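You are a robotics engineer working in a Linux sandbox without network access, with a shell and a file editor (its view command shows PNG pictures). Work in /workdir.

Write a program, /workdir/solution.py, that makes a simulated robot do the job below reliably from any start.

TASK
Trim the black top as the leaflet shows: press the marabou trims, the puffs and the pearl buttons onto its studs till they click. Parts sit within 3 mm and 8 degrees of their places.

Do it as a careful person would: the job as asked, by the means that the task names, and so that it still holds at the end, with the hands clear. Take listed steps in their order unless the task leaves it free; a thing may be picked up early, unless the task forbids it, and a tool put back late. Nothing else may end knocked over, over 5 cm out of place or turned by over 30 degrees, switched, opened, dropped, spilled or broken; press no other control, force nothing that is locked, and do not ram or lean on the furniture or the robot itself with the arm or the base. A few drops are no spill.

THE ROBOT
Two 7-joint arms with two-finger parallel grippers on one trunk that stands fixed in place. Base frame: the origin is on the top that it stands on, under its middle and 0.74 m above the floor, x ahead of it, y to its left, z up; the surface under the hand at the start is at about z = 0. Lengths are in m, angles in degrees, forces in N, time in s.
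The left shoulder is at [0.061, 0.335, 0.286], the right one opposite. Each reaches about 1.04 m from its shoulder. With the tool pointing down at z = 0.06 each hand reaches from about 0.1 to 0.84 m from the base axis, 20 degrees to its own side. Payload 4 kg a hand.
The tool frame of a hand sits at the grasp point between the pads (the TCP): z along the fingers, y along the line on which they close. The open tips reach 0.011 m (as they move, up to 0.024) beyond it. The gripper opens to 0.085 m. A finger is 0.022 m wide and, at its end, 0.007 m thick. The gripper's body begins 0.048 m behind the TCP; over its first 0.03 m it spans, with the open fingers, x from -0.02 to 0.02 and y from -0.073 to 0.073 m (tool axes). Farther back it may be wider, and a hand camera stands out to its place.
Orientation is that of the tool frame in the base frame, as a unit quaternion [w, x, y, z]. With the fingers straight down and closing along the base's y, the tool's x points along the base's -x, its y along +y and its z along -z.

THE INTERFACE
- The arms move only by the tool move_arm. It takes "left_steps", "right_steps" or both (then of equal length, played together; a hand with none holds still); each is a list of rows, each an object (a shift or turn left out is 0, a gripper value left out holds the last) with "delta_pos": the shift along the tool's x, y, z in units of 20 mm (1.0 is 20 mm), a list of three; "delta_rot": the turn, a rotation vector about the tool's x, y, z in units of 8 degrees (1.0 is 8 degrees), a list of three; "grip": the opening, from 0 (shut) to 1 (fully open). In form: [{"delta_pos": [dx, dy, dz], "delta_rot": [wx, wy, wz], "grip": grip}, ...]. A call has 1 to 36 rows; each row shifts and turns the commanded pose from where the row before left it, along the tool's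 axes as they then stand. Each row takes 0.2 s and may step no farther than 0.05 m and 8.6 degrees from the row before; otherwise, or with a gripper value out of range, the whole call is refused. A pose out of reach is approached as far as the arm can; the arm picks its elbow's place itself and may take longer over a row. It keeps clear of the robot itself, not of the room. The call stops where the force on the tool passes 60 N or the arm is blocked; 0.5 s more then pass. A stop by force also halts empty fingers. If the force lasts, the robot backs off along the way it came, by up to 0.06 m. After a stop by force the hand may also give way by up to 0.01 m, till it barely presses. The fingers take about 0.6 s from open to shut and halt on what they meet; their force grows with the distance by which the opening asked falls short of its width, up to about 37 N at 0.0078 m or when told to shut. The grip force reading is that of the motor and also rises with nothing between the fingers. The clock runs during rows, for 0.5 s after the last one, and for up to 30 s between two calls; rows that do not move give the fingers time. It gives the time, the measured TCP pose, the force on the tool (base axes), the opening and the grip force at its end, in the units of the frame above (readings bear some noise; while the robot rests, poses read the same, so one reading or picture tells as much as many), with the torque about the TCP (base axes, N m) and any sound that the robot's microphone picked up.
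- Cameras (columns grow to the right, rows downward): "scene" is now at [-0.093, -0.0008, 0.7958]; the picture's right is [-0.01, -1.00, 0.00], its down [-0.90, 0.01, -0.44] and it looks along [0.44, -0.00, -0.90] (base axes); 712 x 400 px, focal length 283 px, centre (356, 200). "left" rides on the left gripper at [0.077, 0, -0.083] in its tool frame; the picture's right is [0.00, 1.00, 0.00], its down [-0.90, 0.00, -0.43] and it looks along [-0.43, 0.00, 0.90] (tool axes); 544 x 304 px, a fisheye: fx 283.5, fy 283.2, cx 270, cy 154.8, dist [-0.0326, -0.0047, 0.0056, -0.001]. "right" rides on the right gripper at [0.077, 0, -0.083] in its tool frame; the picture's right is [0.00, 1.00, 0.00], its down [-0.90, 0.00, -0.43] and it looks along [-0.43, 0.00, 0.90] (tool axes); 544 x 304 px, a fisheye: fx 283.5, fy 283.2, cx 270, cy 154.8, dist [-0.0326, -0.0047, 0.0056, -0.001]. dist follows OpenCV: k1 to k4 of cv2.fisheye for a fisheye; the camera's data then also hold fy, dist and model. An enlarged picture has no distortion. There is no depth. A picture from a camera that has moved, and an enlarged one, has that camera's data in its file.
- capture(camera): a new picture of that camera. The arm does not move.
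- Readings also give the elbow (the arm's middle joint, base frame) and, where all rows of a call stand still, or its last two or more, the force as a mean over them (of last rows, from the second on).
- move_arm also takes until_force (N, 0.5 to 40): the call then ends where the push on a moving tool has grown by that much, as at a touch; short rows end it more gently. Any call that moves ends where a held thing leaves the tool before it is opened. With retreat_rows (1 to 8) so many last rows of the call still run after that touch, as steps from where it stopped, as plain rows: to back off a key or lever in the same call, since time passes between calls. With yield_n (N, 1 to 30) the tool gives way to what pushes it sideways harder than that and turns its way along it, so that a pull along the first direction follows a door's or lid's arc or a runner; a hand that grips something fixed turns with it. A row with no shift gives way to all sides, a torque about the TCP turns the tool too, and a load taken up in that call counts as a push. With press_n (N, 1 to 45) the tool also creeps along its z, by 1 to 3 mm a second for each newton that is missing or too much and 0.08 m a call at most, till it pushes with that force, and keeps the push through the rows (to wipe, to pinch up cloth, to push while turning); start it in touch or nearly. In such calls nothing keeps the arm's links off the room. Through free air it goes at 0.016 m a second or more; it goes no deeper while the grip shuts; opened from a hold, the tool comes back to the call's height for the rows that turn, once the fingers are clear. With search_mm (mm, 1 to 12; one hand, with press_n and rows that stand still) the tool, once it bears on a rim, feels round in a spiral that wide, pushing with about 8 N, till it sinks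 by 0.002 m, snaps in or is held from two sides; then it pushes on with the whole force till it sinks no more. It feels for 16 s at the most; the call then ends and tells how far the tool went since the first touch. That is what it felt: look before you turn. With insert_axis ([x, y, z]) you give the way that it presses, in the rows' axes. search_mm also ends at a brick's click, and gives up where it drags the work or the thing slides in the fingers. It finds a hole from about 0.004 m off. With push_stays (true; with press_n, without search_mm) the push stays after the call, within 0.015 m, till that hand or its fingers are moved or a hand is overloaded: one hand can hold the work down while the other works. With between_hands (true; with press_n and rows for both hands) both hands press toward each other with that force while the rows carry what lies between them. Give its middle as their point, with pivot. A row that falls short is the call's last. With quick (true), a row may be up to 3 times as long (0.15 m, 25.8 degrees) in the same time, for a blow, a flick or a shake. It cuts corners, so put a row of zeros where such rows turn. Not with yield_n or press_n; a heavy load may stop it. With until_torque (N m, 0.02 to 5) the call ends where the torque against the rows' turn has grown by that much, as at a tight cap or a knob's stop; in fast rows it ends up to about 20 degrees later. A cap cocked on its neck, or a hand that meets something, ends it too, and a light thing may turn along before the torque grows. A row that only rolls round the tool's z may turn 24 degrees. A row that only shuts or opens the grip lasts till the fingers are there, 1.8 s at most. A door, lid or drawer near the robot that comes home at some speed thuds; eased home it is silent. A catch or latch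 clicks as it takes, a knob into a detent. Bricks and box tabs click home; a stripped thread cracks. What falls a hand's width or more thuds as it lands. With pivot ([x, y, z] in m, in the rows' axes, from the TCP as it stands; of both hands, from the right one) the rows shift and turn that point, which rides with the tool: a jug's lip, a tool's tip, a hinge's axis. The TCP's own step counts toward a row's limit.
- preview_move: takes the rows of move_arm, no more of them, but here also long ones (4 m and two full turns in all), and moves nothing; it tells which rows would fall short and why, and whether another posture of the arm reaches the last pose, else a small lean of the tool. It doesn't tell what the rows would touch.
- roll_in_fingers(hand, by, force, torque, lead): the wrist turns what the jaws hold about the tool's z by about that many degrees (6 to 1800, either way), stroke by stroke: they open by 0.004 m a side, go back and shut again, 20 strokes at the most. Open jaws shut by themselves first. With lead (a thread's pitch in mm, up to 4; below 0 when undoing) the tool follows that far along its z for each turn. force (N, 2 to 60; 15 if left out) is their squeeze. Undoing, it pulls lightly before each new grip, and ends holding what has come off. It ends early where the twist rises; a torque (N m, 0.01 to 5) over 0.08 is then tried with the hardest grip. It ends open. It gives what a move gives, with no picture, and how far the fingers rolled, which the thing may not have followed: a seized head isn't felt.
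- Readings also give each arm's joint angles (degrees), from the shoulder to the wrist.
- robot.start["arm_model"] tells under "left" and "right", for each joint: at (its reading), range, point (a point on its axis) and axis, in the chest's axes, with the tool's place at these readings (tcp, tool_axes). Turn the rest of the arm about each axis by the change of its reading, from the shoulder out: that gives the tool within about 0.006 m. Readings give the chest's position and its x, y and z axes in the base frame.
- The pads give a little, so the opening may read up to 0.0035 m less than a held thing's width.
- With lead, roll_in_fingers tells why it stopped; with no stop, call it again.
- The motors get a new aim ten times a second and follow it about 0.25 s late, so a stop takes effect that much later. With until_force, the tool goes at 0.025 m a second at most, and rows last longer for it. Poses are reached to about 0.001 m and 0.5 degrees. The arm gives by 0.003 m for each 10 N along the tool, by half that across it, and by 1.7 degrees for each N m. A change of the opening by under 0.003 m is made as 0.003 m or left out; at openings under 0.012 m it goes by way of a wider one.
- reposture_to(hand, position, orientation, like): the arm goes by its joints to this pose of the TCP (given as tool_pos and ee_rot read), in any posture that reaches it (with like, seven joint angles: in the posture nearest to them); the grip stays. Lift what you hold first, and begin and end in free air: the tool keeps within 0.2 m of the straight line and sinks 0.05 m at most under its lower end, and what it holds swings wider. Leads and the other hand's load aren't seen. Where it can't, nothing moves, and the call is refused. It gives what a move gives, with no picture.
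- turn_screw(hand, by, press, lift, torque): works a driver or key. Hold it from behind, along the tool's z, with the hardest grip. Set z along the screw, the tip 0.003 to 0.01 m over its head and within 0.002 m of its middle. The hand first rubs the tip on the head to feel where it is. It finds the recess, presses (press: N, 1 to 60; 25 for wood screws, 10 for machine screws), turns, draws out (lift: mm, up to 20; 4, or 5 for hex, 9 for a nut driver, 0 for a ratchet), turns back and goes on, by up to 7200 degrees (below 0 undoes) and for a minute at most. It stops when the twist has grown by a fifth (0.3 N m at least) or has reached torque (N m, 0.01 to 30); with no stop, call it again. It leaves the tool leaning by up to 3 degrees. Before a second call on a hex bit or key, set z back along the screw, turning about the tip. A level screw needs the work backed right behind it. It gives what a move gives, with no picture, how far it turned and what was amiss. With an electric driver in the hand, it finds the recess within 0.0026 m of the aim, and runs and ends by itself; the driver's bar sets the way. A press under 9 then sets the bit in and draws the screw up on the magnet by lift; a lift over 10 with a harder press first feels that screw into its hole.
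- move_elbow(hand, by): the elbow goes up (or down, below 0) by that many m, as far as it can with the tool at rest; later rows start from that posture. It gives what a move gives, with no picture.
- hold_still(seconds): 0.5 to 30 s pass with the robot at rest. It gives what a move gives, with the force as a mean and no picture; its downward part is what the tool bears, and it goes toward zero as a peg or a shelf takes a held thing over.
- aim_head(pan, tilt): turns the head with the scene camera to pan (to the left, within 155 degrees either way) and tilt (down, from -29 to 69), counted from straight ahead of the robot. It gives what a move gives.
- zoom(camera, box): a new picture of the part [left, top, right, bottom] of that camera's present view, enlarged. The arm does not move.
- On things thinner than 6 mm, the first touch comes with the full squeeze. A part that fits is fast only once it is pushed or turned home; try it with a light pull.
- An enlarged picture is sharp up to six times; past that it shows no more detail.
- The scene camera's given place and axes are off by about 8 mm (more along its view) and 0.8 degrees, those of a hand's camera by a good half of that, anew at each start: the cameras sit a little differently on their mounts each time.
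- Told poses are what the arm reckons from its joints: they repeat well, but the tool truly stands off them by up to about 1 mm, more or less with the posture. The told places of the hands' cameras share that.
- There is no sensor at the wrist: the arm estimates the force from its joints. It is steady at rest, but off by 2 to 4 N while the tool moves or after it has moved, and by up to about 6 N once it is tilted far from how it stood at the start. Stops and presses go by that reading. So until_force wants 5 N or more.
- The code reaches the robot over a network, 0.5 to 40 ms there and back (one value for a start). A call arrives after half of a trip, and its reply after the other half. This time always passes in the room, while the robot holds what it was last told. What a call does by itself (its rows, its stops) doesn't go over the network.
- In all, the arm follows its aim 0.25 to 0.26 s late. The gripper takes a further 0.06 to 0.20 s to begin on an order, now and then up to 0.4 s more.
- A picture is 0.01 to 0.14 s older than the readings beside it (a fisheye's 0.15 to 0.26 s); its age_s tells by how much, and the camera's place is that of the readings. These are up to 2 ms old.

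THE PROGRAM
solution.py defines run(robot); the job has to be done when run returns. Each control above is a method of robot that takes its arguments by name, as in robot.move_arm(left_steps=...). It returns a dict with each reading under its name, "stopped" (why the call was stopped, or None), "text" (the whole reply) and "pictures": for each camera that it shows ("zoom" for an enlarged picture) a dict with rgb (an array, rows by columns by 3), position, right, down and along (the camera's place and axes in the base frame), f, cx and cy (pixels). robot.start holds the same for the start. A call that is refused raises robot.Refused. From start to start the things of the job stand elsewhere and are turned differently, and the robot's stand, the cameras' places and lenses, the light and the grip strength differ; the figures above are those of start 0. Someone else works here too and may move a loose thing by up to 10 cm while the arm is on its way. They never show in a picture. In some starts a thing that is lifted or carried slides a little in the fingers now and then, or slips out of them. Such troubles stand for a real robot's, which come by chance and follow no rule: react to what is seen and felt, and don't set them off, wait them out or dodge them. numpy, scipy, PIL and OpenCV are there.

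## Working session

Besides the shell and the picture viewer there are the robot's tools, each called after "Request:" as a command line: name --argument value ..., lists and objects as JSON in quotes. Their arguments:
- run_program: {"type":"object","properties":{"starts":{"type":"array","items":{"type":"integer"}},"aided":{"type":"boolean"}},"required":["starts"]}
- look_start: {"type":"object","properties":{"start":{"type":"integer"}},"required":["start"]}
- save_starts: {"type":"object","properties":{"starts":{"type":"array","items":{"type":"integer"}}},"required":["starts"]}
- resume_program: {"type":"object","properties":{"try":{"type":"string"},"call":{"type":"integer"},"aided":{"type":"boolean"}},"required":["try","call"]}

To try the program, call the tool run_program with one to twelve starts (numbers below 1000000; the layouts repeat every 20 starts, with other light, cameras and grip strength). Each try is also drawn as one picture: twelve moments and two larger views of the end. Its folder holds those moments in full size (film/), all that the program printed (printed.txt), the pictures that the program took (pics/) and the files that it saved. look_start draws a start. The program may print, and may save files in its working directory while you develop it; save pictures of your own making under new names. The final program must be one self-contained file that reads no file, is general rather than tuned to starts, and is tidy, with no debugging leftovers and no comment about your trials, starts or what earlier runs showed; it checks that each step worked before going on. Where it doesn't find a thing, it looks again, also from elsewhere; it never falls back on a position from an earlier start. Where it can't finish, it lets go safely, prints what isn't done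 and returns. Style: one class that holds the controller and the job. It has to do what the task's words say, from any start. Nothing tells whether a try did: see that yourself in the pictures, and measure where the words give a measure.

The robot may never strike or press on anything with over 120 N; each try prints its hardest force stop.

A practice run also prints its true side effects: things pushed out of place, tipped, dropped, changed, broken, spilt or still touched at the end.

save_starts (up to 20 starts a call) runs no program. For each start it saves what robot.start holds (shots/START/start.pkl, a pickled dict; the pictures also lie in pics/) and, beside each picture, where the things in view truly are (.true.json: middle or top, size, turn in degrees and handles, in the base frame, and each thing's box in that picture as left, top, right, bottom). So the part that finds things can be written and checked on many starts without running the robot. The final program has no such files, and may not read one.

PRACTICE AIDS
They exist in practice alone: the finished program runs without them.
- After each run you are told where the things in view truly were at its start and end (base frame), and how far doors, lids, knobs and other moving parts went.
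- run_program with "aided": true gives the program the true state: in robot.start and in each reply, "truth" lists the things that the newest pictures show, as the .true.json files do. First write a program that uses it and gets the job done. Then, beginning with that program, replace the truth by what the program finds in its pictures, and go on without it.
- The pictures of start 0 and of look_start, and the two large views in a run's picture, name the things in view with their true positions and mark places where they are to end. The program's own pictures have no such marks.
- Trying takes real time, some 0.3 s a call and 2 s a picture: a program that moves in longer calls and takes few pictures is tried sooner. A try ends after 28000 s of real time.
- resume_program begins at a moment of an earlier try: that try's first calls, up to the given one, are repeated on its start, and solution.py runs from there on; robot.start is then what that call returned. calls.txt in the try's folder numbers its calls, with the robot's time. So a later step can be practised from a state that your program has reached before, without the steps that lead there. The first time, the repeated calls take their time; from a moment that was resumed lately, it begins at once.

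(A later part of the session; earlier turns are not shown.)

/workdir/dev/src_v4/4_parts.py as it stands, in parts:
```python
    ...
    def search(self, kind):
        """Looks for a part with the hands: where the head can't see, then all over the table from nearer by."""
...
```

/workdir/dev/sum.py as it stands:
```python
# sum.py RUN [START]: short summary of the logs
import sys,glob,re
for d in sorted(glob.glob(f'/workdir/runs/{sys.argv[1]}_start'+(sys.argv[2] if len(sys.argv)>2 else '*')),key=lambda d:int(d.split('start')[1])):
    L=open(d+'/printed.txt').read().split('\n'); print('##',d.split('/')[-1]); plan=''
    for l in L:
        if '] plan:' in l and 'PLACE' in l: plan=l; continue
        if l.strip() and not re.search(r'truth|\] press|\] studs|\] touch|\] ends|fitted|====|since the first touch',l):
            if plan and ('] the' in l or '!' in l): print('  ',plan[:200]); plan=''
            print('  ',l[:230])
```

Request:
run_program --starts '[25,23,27,21,40,49,52,54]' --aided true

```text
start 25: the program ran to its end; ended at 2402 s after 1331 calls; force stops 0; side effects: none; picture: runs/030_start25/film.png
truly, at the start (base frame, m): marabou trim middle [0.427, 0.262, 0.01], turned -153.0 degrees; marabou trim middle [0.406, 0.33, 0.01], turned -2.0 degrees; marabou trim middle [0.359, 0.151, 0.01], turned -167.0 degrees; marabou trim middle [0.173, -0.405, 0.01], turned 117.0 degrees; marabou trim middle [0.536, -0.532, 0.01], turned 148.0 degrees; marabou trim middle [0.366, -0.405, 0.01], turned 157.0 degrees; marabou puff middle [0.575, 0.227, 0.014], turned -117.0 degrees; marabou puff middle [0.133, 0.138, 0.014], turned 167.0 degrees; pearl button middle [0.479, -0.359, 0.007], turned -105.0 degrees; pearl button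 middle [0.534, -0.445, 0.007], turned -26.0 degrees; pearl button middle [0.244, -0.502, 0.007], turned 168.0 degrees; trimming leaflet middle [0.598, -0.102, 0.133], turned -91.0 degrees
truly, at the end (base frame, m): marabou trim middle [0.39, -0.1, 0.032], turned 90.0 degrees; marabou trim middle [0.39, -0.217, 0.032], turned -90.0 degrees; marabou trim middle [0.39, 0.017, 0.032], turned 90.0 degrees; marabou trim middle [0.207, -0.1, 0.032], turned -90.0 degrees; marabou trim middle [0.207, 0.017, 0.032], turned -90.0 degrees; marabou trim middle [0.207, -0.217, 0.032], turned 90.0 degrees; marabou puff middle [0.455, -0.195, 0.037], turned -117.0 degrees; marabou puff middle [0.437, 0.18, 0.018], turned -10.0 degrees; pearl button middle [0.34, -0.1, 0.029], turned -105.0 degrees; pearl button middle [0.297, -0.1, 0.029], turned -95.0 degrees; pearl button middle [0.244, -0.502, 0.007], turned 168.0 degrees
.9] F [-0.9, -1.3, 1.3]
Not done: button, puff.
                                                                                                                                                                                                                                                                                                                                                                                                                                                                                                                                                                                                                                                                                                                                                                                                                                                                                                                                                                                                                                                                                                                                                                                                                                                                                                                                                                                                                                                                            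                                                                                                                                                                                                                                                                                                                                                                                                                                                                                                                                                                                                                                                                                                                                                                                                                                                                                                                                                                                                                                                                      .

start 23: the program ran to its end; ended at 2636 s after 1485 calls; force stops 0; side effects: none; picture: runs/030_start23/film.png
truly, at the start (base frame, m): marabou trim middle [0.331, 0.443, 0.01], turned 166.0 degrees; marabou trim middle [0.416, 0.33, 0.01], turned -89.0 degrees; marabou trim middle [0.049, 0.205, 0.01], turned -31.0 degrees; marabou trim middle [0.167, -0.313, 0.01], turned 48.0 degrees; marabou trim middle [0.346, -0.343, 0.01], turned -99.0 degrees; marabou trim middle [0.549, -0.355, 0.01], turned -59.0 degrees; marabou puff middle [0.217, 0.302, 0.014], turned -25.0 degrees; marabou puff middle [0.473, 0.277, 0.014], turned -137.0 degrees; pearl button middle [0.297, -0.358, 0.007], turned -170.0 degrees; pearl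 button middle [0.451, -0.343, 0.007], turned -84.0 degrees; pearl button middle [0.218, -0.418, 0.007], turned -49.0 degrees; trimming leaflet middle [0.539, 0.004, 0.133], turned -91.0 degrees
truly, at the end (base frame, m): marabou trim middle [0.34, 0.117, 0.032], turned 90.0 degrees; marabou trim middle [0.34, -0.117, 0.032], turned -90.0 degrees; marabou trim middle [0.34, 0.0, 0.032], turned 90.0 degrees; marabou trim middle [0.157, 0.0, 0.032], turned -90.0 degrees; marabou trim middle [0.157, 0.117, 0.032], turned -90.0 degrees; marabou trim middle [0.157, -0.117, 0.032], turned -90.0 degrees; marabou puff middle [0.405, -0.095, 0.037], turned -69.0 degrees; marabou puff middle [0.414, 0.058, 0.037], turned 86.0 degrees; pearl button middle [0.29, 0.0, 0.029], turned -169.0 degrees; pearl button middle [0.347, -0.22, 0.007], turned 114.0 degrees; pearl button middle [0.247, 0.0, 0.029], turned -50.0 degrees
loose puff can be found
Not done: button, puff.
                                                                                                                                                                                                                                                                                                                                                                                                                                                                                                                                                                                                                                                                                                                                                                                                                                                                                                                                                                                                                                                                                                                                                                                                                                                                                                                                                                                                                                                                           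                                                                                                                                                                                                                                                                                                                                                                                                                                                                                                                                                                                                                                                                                                                                                                                                                                                                                                                                                                                                                                                                       .

start 27: the program ran to its end; ended at 2026 s after 1281 calls; force stops 0; side effects: none; picture: runs/030_start27/film.png
truly, at the start (base frame, m): marabou trim middle [0.237, 0.399, 0.01], turned -175.0 degrees; marabou trim middle [0.539, 0.43, 0.01], turned 62.0 degrees; marabou trim middle [0.51, 0.303, 0.01], turned -76.0 degrees; marabou trim middle [0.19, -0.423, 0.01], turned 125.0 degrees; marabou trim middle [0.546, -0.342, 0.01], turned 96.0 degrees; marabou trim middle [0.194, -0.306, 0.01], turned -143.0 degrees; marabou puff middle [0.349, 0.347, 0.014], turned 47.0 degrees; marabou puff middle [0.331, 0.273, 0.014], turned -75.0 degrees; pearl button middle [0.303, -0.308, 0.007], turned 137.0 degrees; pearl button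 middle [0.409, -0.356, 0.007], turned -45.0 degrees; pearl button middle [0.346, -0.304, 0.007], turned -97.0 degrees; trimming leaflet middle [0.541, -0.007, 0.133], turned -91.0 degrees
truly, at the end (base frame, m): marabou trim middle [0.34, 0.0, 0.032], turned 90.0 degrees; marabou trim middle [0.34, -0.117, 0.032], turned 91.0 degrees; marabou trim middle [0.34, 0.117, 0.032], turned -90.0 degrees; marabou trim middle [0.157, 0.117, 0.032], turned 90.0 degrees; marabou trim middle [0.157, -0.117, 0.032], turned -90.0 degrees; marabou trim middle [0.157, 0.0, 0.032], turned 90.0 degrees; marabou puff middle [0.405, 0.095, 0.037], turned 61.0 degrees; marabou puff middle [0.405, -0.095, 0.037], turned -76.0 degrees; pearl button middle [0.247, 0.0, 0.029], turned 137.0 degrees; pearl button middle [0.29, 0.0, 0.029], turned -45.0 degrees; pearl button middle [0.204, 0.0, 0.029], turned -92.0 degrees
 -1.1]
All parts have clicked onto their studs.
                                                                                                                                                                                                                                                                                                                                                                                                                                                                                                                                                                                                                                                                                                                                                                                                                                                                                                                                                                                                                                                                                                                                                                                                                                                                                                                                                                                                                                                                                      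                                                                                                                                                                                                                                                                                                                                                                                                                                                                                                                                                                                                                                                                                                                                                                                                                                                                                                                                                                                                                                                            .

start 21: the program ran to its end; ended at 955 s after 575 calls; force stops 0; side effects: none; picture: runs/030_start21/film.png
truly, at the start (base frame, m): marabou trim middle [0.197, 0.482, 0.01], turned -94.0 degrees; marabou trim middle [0.655, 0.481, 0.01], turned 0.0 degrees; marabou trim middle [0.488, 0.612, 0.01], turned -87.0 degrees; marabou trim middle [0.568, -0.185, 0.01], turned 70.0 degrees; marabou trim middle [0.123, 0.044, 0.01], turned -136.0 degrees; marabou trim middle [0.146, -0.175, 0.01], turned -116.0 degrees; marabou puff middle [0.572, 0.545, 0.014], turned 97.0 degrees; marabou puff middle [0.598, 0.628, 0.014], turned -149.0 degrees; pearl button middle [0.353, -0.134, 0.007], turned 85.0 degrees; pearl button middle [0.499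, -0.291, 0.007], turned -173.0 degrees; pearl button middle [0.371, -0.061, 0.007], turned -103.0 degrees; trimming leaflet middle [0.637, 0.229, 0.133], turned -88.0 degrees
truly, at the end (base frame, m): marabou trim middle [0.44, 0.2, 0.032], turned -90.0 degrees; marabou trim middle [0.44, 0.317, 0.032], turned -90.0 degrees; marabou trim middle [0.44, 0.083, 0.032], turned -90.0 degrees; marabou trim middle [0.257, 0.083, 0.032], turned 90.0 degrees; marabou trim middle [0.257, 0.2, 0.032], turned 90.0 degrees; marabou trim middle [0.257, 0.317, 0.032], turned 90.0 degrees; marabou puff middle [0.505, 0.295, 0.037], turned 96.0 degrees; marabou puff middle [0.505, 0.105, 0.037], turned -149.0 degrees; pearl button middle [0.347, 0.2, 0.029], turned 85.0 degrees; pearl button middle [0.39, 0.2, 0.029], turned -173.0 degrees; pearl button middle [0.304, 0.2, 0.029], turned -103.0 degrees
 -1.6]
All parts have clicked onto their studs.
                                                                                                                                                                                                                                                                                                                                                                                                                                                                                                                                                                                                                                                                                                                                                                                                                                                                                                                                                                                                                                                                                                                                                                                                                                                                                                                                                                                                                                                                                                   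                                                                                                                                                                                                                                                                                                                                                                                                                                                                                                                                                                                                                                                                                                                                                                                                                                                                                                                                                                                                                                               .

start 40: the program ran to its end; ended at 1629 s after 994 calls; force stops 0; side effects: none; picture: runs/030_start40/film.png
truly, at the start (base frame, m): marabou trim middle [0.488, 0.183, 0.01], turned -113.0 degrees; marabou trim middle [0.209, 0.356, 0.01], turned -85.0 degrees; marabou trim middle [0.073, 0.143, 0.01], turned -21.0 degrees; marabou trim middle [0.253, -0.394, 0.01], turned -121.0 degrees; marabou trim middle [0.404, -0.474, 0.01], turned -160.0 degrees; marabou trim middle [0.422, -0.353, 0.01], turned 3.0 degrees; marabou puff middle [0.574, 0.28, 0.014], turned 133.0 degrees; marabou puff middle [0.57, 0.178, 0.014], turned -155.0 degrees; pearl button middle [0.354, -0.411, 0.007], turned 139.0 degrees; pearl button middle [0.492, -0.41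, 0.007], turned 142.0 degrees; pearl button middle [0.638, -0.393, 0.007], turned -49.0 degrees; trimming leaflet middle [0.594, -0.1, 0.133], turned -90.0 degrees
truly, at the end (base frame, m): marabou trim middle [0.39, -0.1, 0.032], turned 90.0 degrees; marabou trim middle [0.36, 0.109, 0.024], turned -54.0 degrees; marabou trim middle [0.39, -0.217, 0.032], turned -90.0 degrees; marabou trim middle [0.207, -0.217, 0.032], turned -91.0 degrees; marabou trim middle [0.207, 0.017, 0.032], turned 90.0 degrees; marabou trim middle [0.207, -0.1, 0.032], turned -90.0 degrees; marabou puff middle [0.455, -0.195, 0.037], turned 134.0 degrees; marabou puff middle [0.455, -0.005, 0.037], turned 135.0 degrees; pearl button middle [0.34, -0.1, 0.029], turned 139.0 degrees; pearl button middle [0.297, -0.1, 0.029], turned 144.0 degrees; pearl button middle [0.254, -0.1, 0.029], turned -7.0 degrees
True off [ 0.5 -0.5 -0.4]
Not done: white trim.
                                                                                                                                                                                                                                                                                                                                                                                                                                                                                                                                                                                                                                                                                                                                                                                                                                                                                                                                                                                                                                                                                                                                                                                                                                                                                                                                                                                                                                                                                                      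                                                                                                                                                                                                                                                                                                                                                                                                                                                                                                                                                                                                                                                                                                                                                                                                                                                                                                                                                                                                                                            .

start 49: the program ran to its end; ended at 2180 s after 1153 calls; force stops 0; side effects: none; picture: runs/030_start49/film.png
truly, at the start (base frame, m): marabou trim middle [0.533, 0.338, 0.01], turned -84.0 degrees; marabou trim middle [0.178, 0.391, 0.01], turned -94.0 degrees; marabou trim middle [0.166, 0.18, 0.01], turned 57.0 degrees; marabou trim middle [0.371, -0.335, 0.01], turned 107.0 degrees; marabou trim middle [0.557, -0.495, 0.01], turned -79.0 degrees; marabou trim middle [0.586, -0.318, 0.01], turned -160.0 degrees; marabou puff middle [0.429, 0.445, 0.014], turned 170.0 degrees; marabou puff middle [0.347, 0.297, 0.014], turned 6.0 degrees; pearl button middle [0.493, -0.321, 0.007], turned -126.0 degrees; pearl button middle [0.523, -0.39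, 0.007], turned 59.0 degrees; pearl button middle [0.455, -0.453, 0.007], turned -66.0 degrees; trimming leaflet middle [0.644, 0.0, 0.133], turned -90.0 degrees
truly, at the end (base frame, m): marabou trim middle [0.44, -0.117, 0.032], turned -90.0 degrees; marabou trim middle [0.44, 0.117, 0.032], turned 90.0 degrees; marabou trim middle [0.44, 0.0, 0.032], turned -90.0 degrees; marabou trim middle [0.257, 0.0, 0.032], turned 90.0 degrees; marabou trim middle [0.257, -0.117, 0.032], turned -90.0 degrees; marabou trim middle [0.257, 0.117, 0.032], turned 90.0 degrees; marabou puff middle [0.523, 0.057, 0.033], turned 115.0 degrees; marabou puff middle [0.505, -0.095, 0.037], turned 0.0 degrees; pearl button middle [0.347, 0.0, 0.029], turned -126.0 degrees; pearl button middle [0.39, 0.0, 0.029], turned 59.0 degrees; pearl button middle [0.45, -0.276, 0.01], turned 42.0 degrees
loose puff can be found
Not done: button, puff.
                                                                                                                                                                                                                                                                                                                                                                                                                                                                                                                                                                                                                                                                                                                                                                                                                                                                                                                                                                                                                                                                                                                                                                                                                                                                                                                                                                                                                                                                                                                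                                                                                                                                                                                                                                                                                                                                                                                                                                                                                                                                                                                                                                                                                                                                                                                                                                                                                                                                                                                                                                  .

start 52: the program ran to its end; ended at 2296 s after 1372 calls; force stops 0; side effects: none; picture: runs/030_start52/film.png
truly, at the start (base frame, m): marabou trim middle [0.348, 0.388, 0.01], turned -173.0 degrees; marabou trim middle [0.48, 0.316, 0.01], turned -110.0 degrees; marabou trim middle [0.167, 0.224, 0.01], turned -156.0 degrees; marabou trim middle [0.601, -0.461, 0.01], turned -47.0 degrees; marabou trim middle [0.402, -0.276, 0.01], turned -145.0 degrees; marabou trim middle [0.256, -0.301, 0.01], turned -114.0 degrees; marabou puff middle [0.683, 0.261, 0.014], turned -87.0 degrees; marabou puff middle [0.402, 0.282, 0.014], turned -156.0 degrees; pearl button middle [0.574, -0.323, 0.007], turned 61.0 degrees; pearl button middle [0.61, -0.255, 0.007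], turned 75.0 degrees; pearl button middle [0.408, -0.347, 0.007], turned 99.0 degrees; trimming leaflet middle [0.643, 0.004, 0.133], turned -92.0 degrees
truly, at the end (base frame, m): marabou trim middle [0.44, 0.0, 0.032], turned 90.0 degrees; marabou trim middle [0.44, -0.117, 0.032], turned -90.0 degrees; marabou trim middle [0.44, 0.117, 0.032], turned -90.0 degrees; marabou trim middle [0.257, 0.117, 0.032], turned 90.0 degrees; marabou trim middle [0.257, 0.0, 0.032], turned -90.0 degrees; marabou trim middle [0.257, -0.117, 0.032], turned -90.0 degrees; marabou puff middle [0.505, -0.095, 0.037], turned -118.0 degrees; marabou puff middle [0.505, 0.095, 0.037], turned 115.0 degrees; pearl button middle [0.484, -0.319, 0.007], turned 61.0 degrees; pearl button middle [0.495, -0.218, 0.01], turned 0.0 degrees; pearl button middle [0.39, 0.0, 0.029], turned 99.0 degrees
 off [-0.7 -0.9 -0.3]
Not done: button, button.
                                                                                                                                                                                                                                                                                                                                                                                                                                                                                                                                                                                                                                                                                                                                                                                                                                                                                                                                                                                                                                                                                                                                                                                                                                                                                                                                                                                                                                                                                                                 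                                                                                                                                                                                                                                                                                                                                                                                                                                                                                                                                                                                                                                                                                                                                                                                                                                                                                                                                                                                                                                 .

start 54: the program ran to its end; ended at 1397 s after 845 calls; force stops 1, the hardest at 60 N; side effects: trim button on the floor; picture: runs/030_start54/film.png
truly, at the start (base frame, m): marabou trim middle [0.238, 0.47, 0.01], turned 113.0 degrees; marabou trim middle [0.339, 0.368, 0.01], turned -81.0 degrees; marabou trim middle [0.359, 0.504, 0.01], turned 10.0 degrees; marabou trim middle [0.4, -0.185, 0.01], turned 175.0 degrees; marabou trim middle [0.399, -0.261, 0.01], turned -5.0 degrees; marabou trim middle [0.441, -0.394, 0.01], turned 82.0 degrees; marabou puff middle [0.173, 0.339, 0.014], turned 81.0 degrees; marabou puff middle [0.557, 0.316, 0.014], turned -166.0 degrees; pearl button middle [0.541, -0.256, 0.007], turned -45.0 degrees; pearl button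 middle [0.255, -0.317, 0.007], turned -20.0 degrees; pearl button middle [0.156, -0.296, 0.007], turned 52.0 degrees; trimming leaflet middle [0.595, 0.032, 0.133], turned -90.0 degrees
truly, at the end (base frame, m): marabou trim middle [0.39, 0.05, 0.032], turned 90.0 degrees; marabou trim middle [0.426, 0.261, 0.028], turned -49.0 degrees; marabou trim middle [0.39, -0.067, 0.032], turned -90.0 degrees; marabou trim middle [0.207, 0.05, 0.032], turned -90.0 degrees; marabou trim middle [0.207, 0.167, 0.032], turned 90.0 degrees; marabou trim middle [0.207, -0.067, 0.032], turned 90.0 degrees; marabou puff middle [0.455, 0.145, 0.037], turned 22.0 degrees; marabou puff middle [0.455, -0.045, 0.037], turned 180.0 degrees; pearl button middle [0.34, 0.05, 0.029], turned -45.0 degrees; pearl button middle [0.297, 0.05, 0.029], turned 67.0 degrees
 [ 0.8  0.5 -0.5]
Not done: button, white trim.
                                                                                                                                                                                                                                                                                                                                                                                                                                                                                                                                                                                                                                                                                                                                                                                                                                                                                                                                                                                                                                                                                                                                                                                                                                                                                                                                                                                                                                                                                                                                                  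                                                                                                                                                                                                                                                                                                                                                                                                                                                                                                                                                                                                                                                                                                                                                                                                                                                                                                                                                                                                .
```

```bash
cd /workdir
grep -c DROP runs/030_*/printed.txt; python3 dev/sum.py 030 25 | grep -vE "grip None|seat .* True" | cut -c1-190 | uniq -c | head -90
```

```text
runs/030_start21/printed.txt:3
runs/030_start23/printed.txt:6
runs/030_start25/printed.txt:7
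runs/030_start27/printed.txt:8
runs/030_start40/printed.txt:9
runs/030_start49/printed.txt:3
runs/030_start52/printed.txt:6
runs/030_start54/printed.txt:7
      1 ## 030_start25
      1    [  99.7 s] DROP button at [ 0.3438 -0.1553  0.0718] 23/28 gap 0.0
      1          LIES [([0.385, -0.219, 0.028], 175.0, 180)] board [ 0.3159 -0.0996]
      1    [  78.3 s] plan: #15 button [ 0.5325 -0.4436  0.    ] yaw 0 tilt 0.0 -> [ 0.3394 -0.0996  0.0237] PLACE right [0. 0.] along 0.000 keep 0.02
      1    [ 100.6 s] the button has slipped out of the fingers
      1    [ 107.2 s] stray #25 button score 1.00 Part(kind='button', pos=array([ 0.3864, -0.2204,  0.0215]), yaw=np.float64(-0.013278030079474033), whole=1.0, tilt=None)
      1    [ 107.2 s] plan: #25 button [ 0.3864 -0.2204  0.0215] yaw -0 tilt None -> [ 0.4759 -0.4196  0.    ] spot right [0. 0.] along 0.000 keep 0.02
      1    [ 133.4 s] plan: #26 button [ 0.4777 -0.3577  0.    ] yaw 0 tilt 0.0 -> [ 0.3394 -0.0996  0.0237] PLACE right [0. 0.] along 0.000 keep 0.02
      1    [ 197.7 s] the button lies toppled
      1    [ 197.7 s] turn: #36 button [ 0.4752 -0.4205  0.    ] yaw 0 tilt 180 swing 80 right [40.  0.]
      1    [ 252.9 s] the button lies toppled
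      1    [ 252.9 s] turn: #40 button [ 0.4809 -0.4201  0.    ] yaw 120 tilt 90 swing 80 right [40.  0.]
      1    [ 308.5 s] the button lies upright
      1    [ 329.9 s] DROP button at [ 0.2977 -0.0991  0.0712] 22/23 gap 0.0
      1          LIES [([0.312, -0.124, 0.028], -99.0, 1)] board [ 0.3159 -0.0996]
      1    [ 308.5 s] plan: #44 button [ 0.4816 -0.4171  0.    ] yaw 0 tilt 0 -> [ 0.2963 -0.0996  0.0237] PLACE right [0. 0.] along 0.000 keep 0.02
      1    [ 330.8 s] the button has slipped out of the fingers
      1    [ 338.3 s] stray #54 button score 1.00 Part(kind='button', pos=array([ 0.3101, -0.1262,  0.0215]), yaw=np.float64(-0.013278030079474033), whole=1.0, tilt=None)
      1    [ 338.3 s] plan: #54 button [ 0.3101 -0.1262  0.0215] yaw -0 tilt None -> [ 0.3159 -0.4596  0.    ] spot right [0. 0.] along 0.000 keep 0.02
      1    [ 380.1 s] the button lies upright
      1    [ 380.1 s] plan: #58 button [ 0.3135 -0.4576  0.    ] yaw 0 tilt 0 -> [ 0.2963 -0.0996  0.0237] PLACE right [0. 0.] along 0.000 keep 0.02
      1    [ 434.2 s] the button isn't seen where it lay
      1    [ 456.3 s] the button isn't seen where it lay
      1    [ 478.7 s] the button isn't seen where it lay
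      1    [ 500.4 s] the button isn't seen where it lay
      1    [ 522.1 s] the button isn't seen where it lay
      1    [ 544.0 s] the button isn't seen where it lay
      1    [ 565.6 s] the button isn't seen where it lay
      1    [ 587.2 s] the button isn't seen where it lay
      1    [ 608.6 s] the button isn't seen where it lay
      1    [ 630.5 s] the button isn't seen where it lay
      1    [ 652.5 s] the button isn't seen where it lay
      1    [ 674.1 s] the button isn't seen where it lay
      1    [ 701.4 s] DROP white trim at [0.4076 0.0427 0.0759] 12/27 gap 0.0
      1          LIES [([0.413, 0.087, 0.029], 165.0, 0), ([0.359, 0.151, 0.01], -167.0, 0)] board [ 0.3159 -0.0996]
      1    [ 682.3 s] plan: #140 white trim [0.428  0.2625 0.    ] yaw 27 tilt 0.0 -> [ 0.3894 -0.2166  0.0237] PLACE left [0. 0.] along 0.000 keep 0.02
      1    [ 702.3 s] the white trim has slipped out of the fingers
      1    [ 708.0 s] stray #150 white trim score 0.94 Part(kind='white trim', pos=array([0.4099, 0.0872, 0.0215]), yaw=np.float64(161.98672196992052), whole=1.0, tilt=None)
      1    [ 708.0 s] plan: #150 white trim [0.4099 0.0872 0.0215] yaw 162 tilt None -> [0.436  0.2204 0.    ] spot left [0. 0.] along 0.000 keep 0.02
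      1    [ 798.3 s] DROP white trim at [0.3684 0.0685 0.0754] 7/21 gap 0.0
      1          LIES [([0.366, 0.101, 0.029], 173.0, 0)] board [ 0.3159 -0.0996]
      1    [ 780.0 s] plan: #158 white trim [0.3603 0.1524 0.    ] yaw 13 tilt 0.0 -> [ 0.3894 -0.0996  0.0237] PLACE left [0. 0.] along 0.000 keep 0.02
      1    [ 799.2 s] the white trim has slipped out of the fingers
      1    [ 805.9 s] stray #168 white trim score 0.99 Part(kind='white trim', pos=array([0.3622, 0.1021, 0.0215]), yaw=np.float64(173.98672196992052), whole=1.0, tilt=None)
      1    [ 805.9 s] plan: #168 white trim [0.3622 0.1021 0.0215] yaw 174 tilt None -> [0.316  0.2204 0.    ] spot left [0. 0.] along 0.000 keep 0.02
      1    [ 845.5 s] TOP 18.6
      1    [ 904.5 s] TOP 18.9
      1    [1021.7 s] DROP black trim at [ 0.2626 -0.1981  0.0762] 22/30 gap 0.0
      1          LIES [([0.278, -0.243, 0.036], -114.0, 41)] board [ 0.3159 -0.0996]
      1    [1000.4 s] plan: #195 black trim [ 0.3657 -0.4046  0.    ] yaw 157 tilt 0.0 -> [ 0.2062 -0.0996  0.0237] PLACE right [0. 0.] along 0.000 keep 0.02
      1    [1022.6 s] the black trim has slipped out of the fingers
      1    [1029.5 s] stray #205 black trim score 0.99 Part(kind='black trim', pos=array([ 0.2793, -0.2419,  0.0265]), yaw=np.float64(62.98672196991629), whole=1.0, tilt=None)
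      1    [1029.5 s] plan: #205 black trim [ 0.2793 -0.2419  0.0215] yaw 63 tilt None -> [ 0.3559 -0.3796  0.    ] spot right [10.  0.] along -0.002 keep 0.02
      1    [1063.8 s] plan: #206 black trim [ 0.175 -0.405  0.   ] yaw 116 tilt 0.0 -> [ 0.3158 -0.4996  0.    ] spot right [-17.   0.] along 0.045 keep 0.02
      1    [1155.7 s] TOP 14.6
      1    [1162.7 s] TOP 14.6
      1    [1173.1 s] TOP 21.5
      1    [1187.6 s] TOP 14.5
      1    [1194.5 s] TOP 14.6
      1    [1204.8 s] TOP 21.5
      1    [1218.3 s] TOP 14.6
      1    [1226.4 s] TOP 14.4
      1    [1236.8 s] TOP 21.7
      1    [1250.4 s] TOP 14.6
      1    [1257.1 s] TOP 14.3
      1    [1098.5 s] plan: #208 black trim [ 0.3158 -0.4996  0.    ] yaw 71 tilt 0.0 -> [ 0.2062 -0.0996  0.0237] PLACE right [0. 0.] along 0.000 keep 0.02
      1    [1261.0 s] the black trim won't roll upright
      1    [1278.5 s] TOP 21.5
      1    [1290.4 s] TOP 22.6
      1    [1303.1 s] TOP 18.7
      1    [1304.2 s] plan: #228 black trim [ 0.3519 -0.385   0.    ] yaw 18 tilt 0 -> [ 0.3559 -0.4196  0.    ] spot right [0. 0.] along 0.000 keep 0.02
      1    [1335.2 s] DROP black trim at [ 0.3555 -0.4159  0.0761] 15/19 gap 0.0
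      1          LIES [([0.353, -0.409, 0.01], 134.0, 0)] board [ 0.3159 -0.0996]
      1    [1336.1 s] the black trim has slipped out of the fingers
      1    [1342.2 s] stray #237 black trim score 0.11 None
      1    [1359.3 s] TOP 18.7
      1    [1479.9 s] DROP puff at [ 0.4535 -0.0057  0.085 ] 19/21 gap 0.0
      1          LIES [([0.458, 0.017, 0.033], 20.0, 180)] board [ 0.3159 -0.0996]
      1    [1456.5 s] plan: #253 puff [0.1327 0.1382 0.    ] yaw 0 tilt 0.0 -> [ 0.4545 -0.0046  0.0237] PLACE right [0. 0.] along 0.000 keep 0.02
      1    [1480.8 s] the puff has slipped out of the fingers
      1    [1486.8 s] stray #263 puff score 0.83 Part(kind='puff', pos=array([0.4502, 0.0156, 0.0215]), yaw=np.float64(-0.013278030079474033), whole=1.0, tilt=None)
      1    [1486.8 s] plan: #263 puff [0.4502 0.0156 0.0215] yaw -0 tilt None -> [0.436  0.1804 0.    ] spot left [0. 0.] along 0.000 keep 0.02
      1    [1539.6 s] the puff lies toppled
      1    [1539.6 s] turn: #267 puff [0.4358 0.1742 0.    ] yaw 0 tilt 180 swing 90 left [-35.   0.]
      1    [1596.8 s] the puff lies toppled
      1    [1596.8 s] plan: #271 puff [0.4373 0.1751 0.    ] yaw 80 tilt 90 -> [0.436  0.1804 0.    ] spot left [0. 0.] along 0.000 keep 0.02
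      1    [1658.1 s] the puff lies toppled
      1    [1658.1 s] plan: #275 puff [0.4341 0.1804 0.    ] yaw 80 tilt 90 -> [0.436  0.1804 0.    ] spot left [0. 0.] along 0.000 keep 0.02
      1    [1720.8 s] the puff lies toppled
      1    [1720.8 s] plan: #279 puff [0.4344 0.1811 0.    ] yaw 80 tilt 90 -> [0.436  0.1804 0.    ] spot left [0. 0.] along 0.000 keep 0.02
```

```bash
cd /workdir; cat > dev/sum2.py <<'E'
# compact event list
import sys,glob,re
for s in sys.argv[2:]:
    d=glob.glob(f'/workdir/runs/{sys.argv[1]}_start{s}')[0]; print('##',s); last=None; n=0
    for l in open(d+'/printed.txt').read().split('\n'):
        if not l.strip() or re.search(r'truth|\] press|\] studs|\] touch|\] ends|fitted|since the first touch|grip None|seat .* True|slipped out|^ +\.$',l): continue
        l=re.sub(r'np.float64\((-?\d+)[.\d]*\)',r'\1',l); l=re.sub(r"Part\(kind='.*?', pos=array\((.*?)\), (yaw=-?\d+).*",r'\1 \2',l)
        l=re.sub(r'(\d\.\d{3})\d',r'\1',l); l=re.sub(r' +',' ',l).replace('[ ','[').replace(' 0. ]',']').replace(' keep 0.02','').replace(' along 0.000','').replace('trim','t').replace(' [0. 0.]','').replace('plan: ','').replace(' s]',']')
        l=re.sub(r'board \[.*','',l); l=re.sub(r'-> \[.*?\] PLACE','PLACE',l); l=re.sub(r'^\[(\d+)\.\d',r'[\1',l)
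        key=re.sub(r'^\[.*?\]|#\d+','',l)
        if key==last: n+=1; continue
        if n: print(f'   x{n+1}')
        n=0; last=key
        print(l[:150],end=' ' if 'TOP' in l else '\n')
E
python3 dev/sum2.py 030 23 | head -120
```

```text
## 23
[78] #15 button [0.449 -0.343] yaw 0 tilt 0.0 PLACE right
[98] DROP button at [0.298 -0.016 0.072] 20/23 gap 0.0
 LIES [([0.296, -0.023, 0.028], -88.0, 0)] 
[106] stray #25 button score 1.00 [0.293, -0.022, 0.021] yaw=-0
[106] #25 button [0.293 -0.022 0.021] yaw -0 tilt None -> [0.346 0.280] spot right
[132] #26 button [0.296 -0.358] yaw 0 tilt 0.0 PLACE right [10. 0.] along -0.002
[180] #33 button [0.216 -0.417] yaw 0 tilt 0.0 -> [0.346 0.360] spot left [-10. 0.] along 0.007
[228] #35 button [0.346 0.360] yaw 0 tilt 0.0 PLACE left
[287] the button lies upright
[287] #45 button [0.344 0.282] yaw 0 tilt 0 PLACE left
[305] DROP button at [0.301 0.194 0.071] 6/19 gap 0.0
 LIES [] 
[312] stray #55 button score 0.06 None
[331] the button lies toppled
[331] #58 button [0.377 0.391] yaw 170 tilt 90 -> [0.386 -0.359] spot left [10. 0.] along -0.002
 ! move_arm 358.1 ['stopped in row 36 (left hand): the held thing left the tool; the commanded pose is now the measured one']
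[370] stray #65 button score 0.12 None
[392] the button isn't seen where it lay
   x10
[650] #128 white t [0.417 0.329] yaw 92 tilt 0.0 PLACE left
[696] #135 white t [0.327 0.431] yaw 5 tilt 0.0 PLACE left
[716] DROP white t at [0.340 -0.000 0.074] 23/25 gap 0.0
 LIES [([0.339, 0.048, 0.032], 103.0, 1)] 
[723] stray #145 white t score 1.00 [0.338, 0.049, 0.021] yaw=98
[723] #145 white t [0.338 0.049 0.021] yaw 99 tilt None -> [0.346 0.320] spot left
[752] #146 white t [0.048 0.205] yaw 149 tilt 0.0 PLACE right [-17. 0.] along 0.003
[813] TOP 19.1 [814] #154 white t [0.344 0.320] yaw 99 tilt 0 PLACE left
[833] DROP white t at [0.343 0.286 0.075] 3/15 gap 0.0
 LIES [] 
[842] stray #164 white t score 0.03 None
[842] #164 white t [0.308 0.314] yaw 100 tilt None -> [0.346 0.320] spot left along 0.025
[881] TOP 14.8 [889] TOP 15.0 [900] TOP 21.8 [907] the white t isn't seen where it lay
[922] TOP 14.7 [929] TOP 15.0 [939] TOP 21.9 [946] the white t isn't seen where it lay
[961] TOP 14.9    x2
[978] TOP 21.7 [991] TOP 14.8 [998] TOP 14.7 [1008] TOP 21.9 [1015] the white t isn't seen where it lay
[1030] TOP 14.9 [1037] TOP 14.6 [1047] TOP 21.5 [1054] the white t isn't seen where it lay
[1069] TOP 14.6 [1076] TOP 14.8 [1086] TOP 21.8 [1093] the white t isn't seen where it lay
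[1108] TOP 14.8    x2
[1127] TOP 15.0 [1134] TOP 14.9 [1144] TOP 21.9 [1151] the white t isn't seen where it lay
[1166] TOP 14.7 [1173] TOP 14.8 [1183] TOP 21.7 [1190] the white t isn't seen where it lay
[1206] TOP 14.6 [1212] TOP 14.8 [1223] TOP 21.8 [1235] TOP 22.6 [1247] TOP 18.7 [1249] #214 white t [0.362 0.326] yaw 100 tilt 0 PLACE left
 ! move_arm 1265.5 ['stopped in row 6 (left hand): the held thing left the tool; the commanded pose is now the measured one']
[1274] stray #223 white t score 0.04 None
[1274] #223 white t [0.363 0.319] yaw 100 tilt None -> [0.386 0.360] spot left
[1316] TOP 18.9 [1317] #225 white t [0.384 0.360] yaw 189 tilt 0 PLACE left
[1356] #233 black t [0.551 -0.356] yaw 121 tilt 0.0 PLACE right
[1374] DROP black t at [0.460 -0.326 0.075] 6/38 gap 0.0
 LIES [([0.346, -0.343, 0.01], -99.0, 0), ([0.498, -0.339, 0.01], -43.0, 0)] 
[1381] stray #243 black t score 0.16 None
[1381] #243 black t [0.346 -0.343] yaw 81 tilt 0.0 PLACE right
[1428] #251 black t [0.166 -0.312] yaw 48 tilt 0.0 PLACE left [-10. 0.] along 0.002 keep 0.008
[1495] TOP 18.8 [1496] #259 black t [0.497 -0.339] yaw 137 tilt 0 PLACE right [10. 0.] along -0.002
[1542] #267 puff [0.473 0.276] yaw 0 tilt 0.0 PLACE left
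[1564] DROP puff at [0.349 0.073 0.085] 18/31 gap 0.0
 LIES [([0.374, 0.115, 0.036], -115.0, 42)] 
[1570] stray #277 puff score 1.00 [0.373, 0.112, 0.021] yaw=-0
[1570] #277 puff [0.373 0.112 0.021] yaw -0 tilt None -> [0.346 0.280] spot left
[1595] #278 puff [0.216 0.302] yaw 0 tilt 0.0 PLACE right [10. 0.] along -0.002
[1665] the puff lies upright
[1665] #289 puff [0.347 0.279] yaw 0 tilt 0 PLACE left
[1729] TAMP
 ! move_arm 1732.6 ['stopped in row 1 (left hand): the held thing left the tool; the commanded pose is now the measured one']
[1736] the puff hasn't clicked
[1742] stray #299 puff score 0.30 None
[1742] search #299 puff
[2160] no loose puff can be found
[2167] stray #339 puff score 0.30 None
[2167] search #339 puff
[2629] no loose puff can be found
Not done: button, puff.
```

```bash
cd /workdir; python3 dev/sum2.py 030 40 49 | grep -v "PLACE" | head -120
```

```text
## 40
[97] DROP button at [0.406 -0.237 0.071] 11/21 gap 0.0
 LIES [([0.427, -0.274, 0.026], 144.0, 0)] 
[103] stray #25 button score 0.90 [0.420, -0.270, 0.021] yaw=0
[103] #25 button [0.420 -0.270 0.021] yaw 0 tilt None -> [0.437 -0.54] spot right
[168] #33 button [0.637 -0.391] yaw 0 tilt 0.0 -> [0.357 -0.420] spot right [-10. 0.] along 0.007
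[193] DROP button at [0.599 -0.407 0.074] 3/19 gap 0.0
 LIES [([0.638, -0.384, 0.007], -53.0, 0)] 
[201] stray #42 button score 0.07 None
[201] #42 button [0.637 -0.382] yaw 0 tilt None -> [0.357 -0.420] spot right [-25. 0.] along 0.009
[248] the button lies upright
[306] the button lies upright
[317] grip the fingers aren't round gap 0.036 force 0.0
[320] the fingers aren't round the button
[339] the button lies upright
[359] DROP button at [0.267 -0.116 0.072] 20/23 gap 0.0
 LIES [([0.285, -0.148, 0.028], -7.0, 0)] 
[367] stray #75 button score 1.00 [0.281 , -0.147, 0.021] yaw=0
[367] #75 button [0.281 -0.147 0.021] yaw 0 tilt None -> [0.317 -0.420] spot right
[410] the button lies upright
[475] DROP white t at [0.405 -0.162 0.074] 25/30 gap 0.0
 LIES [([0.416, -0.114, 0.029], -96.0, 0)] 
[482] stray #96 white t score 0.88 [0.418 , -0.115, 0.021] yaw=84
[482] #96 white t [0.418 -0.115 0.021] yaw 84 tilt None -> [0.396 0.18] spot right
[592] DROP white t at [0.295 0.142 0.076] 15/33 gap 0.0
 LIES [([0.397, 0.18, 0.01], 174.0, 0), ([0.276, 0.182, 0.01], -19.0, 0)] 
[604] stray #114 white t score 0.03 None
[665] #123 white t [0.277 0.181] yaw 162 tilt None -> [0.316 0.219] spot left
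[722] DROP white t at [0.374 0.060 0.076] 12/17 gap 0.0
 LIES [([0.36, 0.109, 0.024], -54.0, 21)] 
[728] stray #135 white t score 0.07 None
[728] #135 white t [0.366 0.111] yaw 134 tilt None -> [0.396 0.18] spot left [0. 14.] along 0.025
[743] the white t isn't seen where it lay
[752] #139 white t [0.352 0.101] yaw 114 tilt None -> [0.436 0.22] spot left [35. 20.] along 0.035
[765] the white t isn't seen where it lay
[775] #143 white t [0.366 0.112] yaw 135 tilt None -> [0.396 0.18] spot left [10. 0.] along -0.027
[782] the white t isn't seen where it lay
[786] #147 white t [0.369 0.114] yaw 139 tilt None -> [0.436 0.22] spot right [-10. 0.] along 0.027
[798] the white t isn't seen where it lay
[805] #151 white t [0.366 0.111] yaw 134 tilt None -> [0.396 0.18] spot left [0. -14.] along -0.025
[812] the white t isn't seen where it lay
[816] #155 white t [0.353 0.104] yaw 116 tilt None -> [0.356 0.219] spot left [-35. -20.] along -0.035
[824] the white t isn't seen where it lay
[828] #159 white t [0.369 0.114] yaw 139 tilt None -> [0.396 0.22] spot right [10. 0.] along -0.027
[839] the white t isn't seen where it lay
[846] #163 white t [0.367 0.113] yaw 137 tilt None -> [0.396 0.18] spot left [0. 14.] along 0.042
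[859] the white t isn't seen where it lay
[868] #167 white t [0.357 0.103] yaw 121 tilt None -> [0.356 0.219] spot left [25. 26.] along 0.039 keep 0.008
[882] the white t isn't seen where it lay
[891] #171 white t [0.369 0.114] yaw 139 tilt None -> [0.356 0.219] spot left [-17. 14.] along 0.044
[905] the white t isn't seen where it lay
[914] #175 white t [0.358 0.105] yaw 122 tilt None -> [0.356 0.219] spot left [17. 14.] along 0.040
[927] the white t isn't seen where it lay
[1043] DROP black t at [0.211 -0.232 0.077 ] 10/13 gap 0.0
 LIES [([0.223, -0.275, 0.03], -100.0, 2)] 
[1051] stray #208 black t score 0.96 [0.224, -0.276, 0.021] yaw=84
[1051] #208 black t [0.224 -0.276 0.021] yaw 84 tilt None -> [0.357 -0.420] spot left [10. 0.] along -0.044
[1204] DROP puff at [0.428 -0.122 0.086] 27/33 gap 0.0
 LIES [([0.455, -0.095, 0.035], -29.0, 163)] 
[1214] stray #228 puff score 0.82 [0.453, -0.095, 0.021] yaw=0
[1214] #228 puff [0.453 -0.095 0.021] yaw 0 tilt None -> [0.397 -0.38] spot right
[1314] the puff lies toppled
[1314] turn: #239 puff [0.400 -0.378] yaw 0 tilt 180 swing 90 right [45. 0.]
[1369] the puff lies toppled
[1369] turn: #243 puff [0.399 -0.378] yaw 120 tilt 90 swing 90 right [45. 0.]
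[1424] the puff lies upright
[1443] DROP puff at [0.417 -0.268 0.085] 7/23 gap 0.0
 LIES [([0.419, -0.37, 0.014], -66.0, 180)] 
[1450] stray #257 puff score 0.05 None
[1475] the puff lies toppled
[1475] turn: #260 puff [0.418 -0.37] yaw 0 tilt 180 swing 90 right [45. 0.]
[1530] the puff lies toppled
[1530] turn: #264 puff [0.418 -0.367] yaw 120 tilt 90 swing 90 right [45. 0.]
[1586] the puff lies upright
Not done: white t.
## 49
[187] DROP button at [0.372 -0.208 0.071] 14/27 gap 0.0
 LIES [([0.38, -0.299, 0.007], 12.0, 180)] 
[193] stray #39 button score 0.20 None
[211] the button lies toppled
[211] #42 button [0.380 -0.297] yaw 0 tilt 180 -> [0.448 -0.279] spot right along 0.005
[258] the button lies toppled
[258] turn: #46 button [0.447 -0.278] yaw 0 tilt 180 swing 80 right [40. 0.]
[311] the button lies toppled
[340] the button isn't seen where it lay
   x11
[692] #133 white t [0.176 0.390] yaw 88 tilt 0.0 -> [0.286 0.479] spot left [-17. 14.] along 0.027
 ! move_arm 826.2 ['stopped in row 7 (right hand): the held thing left the tool; the commanded pose is now the measured one']
[835] stray #159 black t score 0.19 None
[972] DROP puff at [0.489 0.040 0.084] 22/31 gap 0.0
 LIES [([0.48, 0.097, 0.038], 163.0, 41)] 
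[979] stray #185 puff score 1.00 [0.481, 0.098, 0.021] yaw=0
[979] #185 puff [0.481 0.098 0.021] yaw 0 tilt None -> [0.446 0.280] spot left
[1066] the puff lies upright
[1083] DROP puff at [0.453 0.263 0.085] 2/13 gap 0.0
 LIES [([0.446, 0.283, 0.017], 164.0, 41)] 
[1088] stray #206 puff score 0.05 None
[1113] the puff lies upright
[1168] TAMP
[1175] the puff hasn't clicked
[1180] stray #219 puff score 1.00 [0.487, 0.064 , 0.021] yaw=0
[1180] #219 puff [0.487 0.064 0.021] yaw 0 tilt None -> [0.446 0.280] spot left
[1231] the puff lies upright
[1282] TAMP
[1289] the puff hasn't clicked
[1294] stray #233 puff score 0.31 None
[1294] search #233 puff
[1728] no loose puff can be found
[1733] stray #282 puff score 0.31 None
[1733] search #282 puff
[2175] no loose puff can be found
Not done: button, puff.
```

```bash
cd /workdir; python3 dev/sum2.py 030 52 54 | grep -v "PLACE" | cut -c1-330 | head -130
```

```text
## 52
[96] DROP button at [0.405 -0.087 0.072] 17/24 gap 0.0
 LIES [([0.414, -0.127, 0.029], 61.0, 8)] 
[103] stray #25 button score 1.00 [0.416, -0.129, 0.021] yaw=0
[103] #25 button [0.416 -0.129 0.021] yaw 0 tilt None -> [0.486 -0.319] spot right
[185] DROP button at [0.459 -0.179 0.072] 14/27 gap 0.0
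 LIES [([0.495, -0.218, 0.01], 0.0, 90)] 
[194] stray #43 button score 0.08 None
[219] the button isn't seen where it lay
   x23
[958] #201 white t [0.167 0.224] yaw 24 tilt 0.0 -> [0.166 0.080] spot right along 0.025
[985] DROP white t at [0.179 0.137 0.075] 7/11 gap 0.0
 LIES [([0.17, 0.155, 0.01], -136.0, 0)] 
[995] stray #210 white t score 0.02 None
[995] #210 white t [0.170 0.155] yaw 44 tilt None -> [0.166 0.080] spot right
[1190] DROP black t at [0.256 -0.263 0.075] 3/13 gap 0.0
 LIES [([0.255, -0.299, 0.01], -114.0, 0)] 
[1198] stray #244 black t score 0.13 None
[1275] DROP puff at [0.438 0.151 0.085] 8/23 gap 0.0
 LIES [([0.425, 0.19, 0.036], -160.0, 43)] 
[1282] stray #263 puff score 1.00 [0.427, 0.190, 0.021] yaw=0
[1282] #263 puff [0.427 0.190 0.021] yaw 0 tilt None -> [0.446 0.280] spot left
[1305] #264 puff [0.684 0.262] yaw 0 tilt 0.0 -> [0.526 0.320] spot left [-25. 0.] along 0.009 keep 0.008
[1414] the puff lies upright
[1480] TAMP
[1487] the puff hasn't clicked
[1493] stray #286 puff score 0.86 [0.479, 0.127, 0.021] yaw=0
[1493] #286 puff [0.479 0.127 0.021] yaw 0 tilt None -> [0.446 0.280] spot left
[1539] the puff lies toppled
[1539] turn: #290 puff [0.448 0.279] yaw 90 tilt 90 swing 90 left [-35. 0.]
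[1599] the puff isn't seen where it lay
[1630] the puff lies upright
[1648] DROP puff at [0.505 0.096 0.086] 11/13 gap 0.0
 LIES [([0.492, 0.132, 0.036], -148.0, 41)] 
[1654] stray #310 puff score 1.00 [0.488, 0.130, 0.021] yaw=0
[1654] #310 puff [0.488 0.130 0.021] yaw 0 tilt None -> [0.446 0.280] spot left
[1700] the puff lies upright
[1735] TAMP
[1750] the puff hasn't clicked
[1755] stray #324 puff score 0.48 [0.507, 0.090, 0.021] yaw=0
[1755] #324 puff [0.507 0.090 0.021] yaw 0 tilt None -> [0.446 0.280] spot left
[1801] the puff lies upright
[1885] seat puff False off [4.7 1.2 18. ]
[1885] the puff won't go on, and goes back for a new grip
[1921] the puff lies upright
[2005] seat puff False off [6.3 -0.3 19.1]
[2005] the puff won't go on, and goes back for a new grip
[2036] the puff lies upright
[2088] TAMP
 ! move_arm 2091.7 ['stopped in row 1 (left hand): the held thing left the tool; the commanded pose is now the measured one']
[2095] the puff hasn't clicked
[2100] stray #352 puff score 0.81 [0.504, 0.055, 0.021] yaw=0
[2100] #352 puff [0.504 0.055 0.021] yaw 0 tilt None -> [0.446 0.280] spot left
[2148] the puff lies toppled
[2148] turn: #356 puff [0.450 0.277] yaw 0 tilt 180 swing 90 left [45. 0.]
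[2203] the puff lies toppled
[2203] turn: #360 puff [0.451 0.278] yaw 240 tilt 90 swing 90 left [45. 0.]
[2259] the puff lies upright
Not done: button, button.
## 54
[144] DROP button at [0.276 -0.115 0.071] 12/23 gap 0.0
 LIES [([0.274, -0.217, 0.007], -6.0, 0)] 
[153] stray #32 button score 0.05 None
[153] #32 button [0.153 -0.295] yaw 0 tilt 0.0 -> [0.356 -0.350] spot left [-17. 0.] along 0.003
[266] the button lies upright
[288] DROP button at [0.269 -0.178 0.071] 3/17 gap 0.0
 ! move_arm 289.1 ['heard: thud']
 LIES [] 
[297] stray #54 button score 0.05 None
[297] search #54 button
[512] there is no room to stand the button up
   x11
[643] DROP white t at [0.381 0.103 0.077 ] 16/21 gap 0.0
 LIES [([0.372, 0.155, 0.031], -87.0, 0)] 
[651] stray #126 white t score 1.00 [0.370, 0.155, 0.021] yaw=89
[651] #126 white t [0.370 0.155 0.021] yaw 90 tilt None -> [0.436 0.329] spot left along 0.042
[669] grip the fingers didn't get gap 0.0 force 26.2
[672] the fingers didn't get the white t
[681] stray #134 white t score 0.91 [0.446, 0.126, 0.021] yaw=77
[681] #134 white t [0.446 0.126 0.021] yaw 78 tilt None -> [0.436 0.329] spot left
 ! move_arm 789.4 ['stopped in row 1 (left hand): the force on the tool passed its limit at 60 N (the readings are from after the stop); the commanded
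[795] DROP white t at [0.403 0.214 0.074] 11/17 gap 0.0
 LIES [([0.426, 0.261, 0.028], -49.0, 156)] 
[802] stray #154 white t score 0.02 None
[802] #154 white t [0.433 0.262] yaw 134 tilt None -> [0.436 0.369] spot left along 0.042
[816] the white t isn't seen where it lay
[825] #158 white t [0.442 0.273] yaw 153 tilt None -> [0.436 0.369] spot left along 0.042
[838] the white t isn't seen where it lay
[848] #162 white t [0.432 0.262] yaw 134 tilt None -> [0.436 0.369] spot left along -0.042
[855] the white t isn't seen where it lay
[859] #166 white t [0.432 0.262] yaw 133 tilt None -> [0.436 0.329] spot left [10. 0.] along 0.040
[871] the white t isn't seen where it lay
[880] #170 white t [0.433 0.262] yaw 134 tilt None -> [0.436 0.329] spot left [-10. 0.] along 0.044
[892] the white t isn't seen where it lay
[900] #174 white t [0.433 0.262] yaw 134 tilt None -> [0.436 0.369] spot left [10. 0.] along -0.044
[908] the white t isn't seen where it lay
[912] #178 white t [0.433 0.262] yaw 134 tilt None -> [0.436 0.369] spot left [-10. 0.] along -0.040
[920] the white t isn't seen where it lay
[924] #182 white t [0.433 0.262] yaw 134 tilt None -> [0.436 0.329] spot left [-10. 0.] along 0.027
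[936] the white t isn't seen where it lay
[944] #186 white t [0.438 0.269] yaw 145 tilt None -> [0.436 0.369] spot left along -0.042
[952] the white t isn't seen where it lay
[955] #190 white t [0.421 0.258] yaw 127 tilt None -> [0.436 0.369] spot right [-10. -26.] along 0.043 keep 0.008
[971] the white t isn't seen where it lay
[982] #194 white t [0.439 0.268] yaw 145 tilt None -> [0.436 0.329] spot left [10. 0.] along 0.040
[995] the white t isn't seen where it lay
[1065] DROP black t at [0.434 -0.378 0.075] 2/29 gap 0.0
 LIES [([0.442, -0.395, 0.01], 81.0, 0)] 
[1071] stray #219 black t score 0.12 None
[1149] DROP black t at [0.206 -0.066 0.074 ] 24/25 gap 0.0
 LIES [([0.223, -0.091, 0.031], 90.0, 0)] 
[1157] stray #237 black t score 0.92 [0.221, -0.088, 0.021] yaw=89
[1157] #237 black t [0.221 -0.088 0.021] yaw 90 tilt None -> [0.356 -0.270] spot right
[1286] #254 puff [0.173 0.338] yaw 0 tilt 0.0 -> [0.396 0.369] spot right [-17. 0.] along 0.003
[1326] DROP puff at [0.365 0.363 0.086] 16/20 gap 0.0
 LIES [([0.34, 0.37, 0.014], 21.0, 0)] 
[1344] stray #263 puff score 0.04 None
[1360] the puff lies upright
Not done: button, white t.
```

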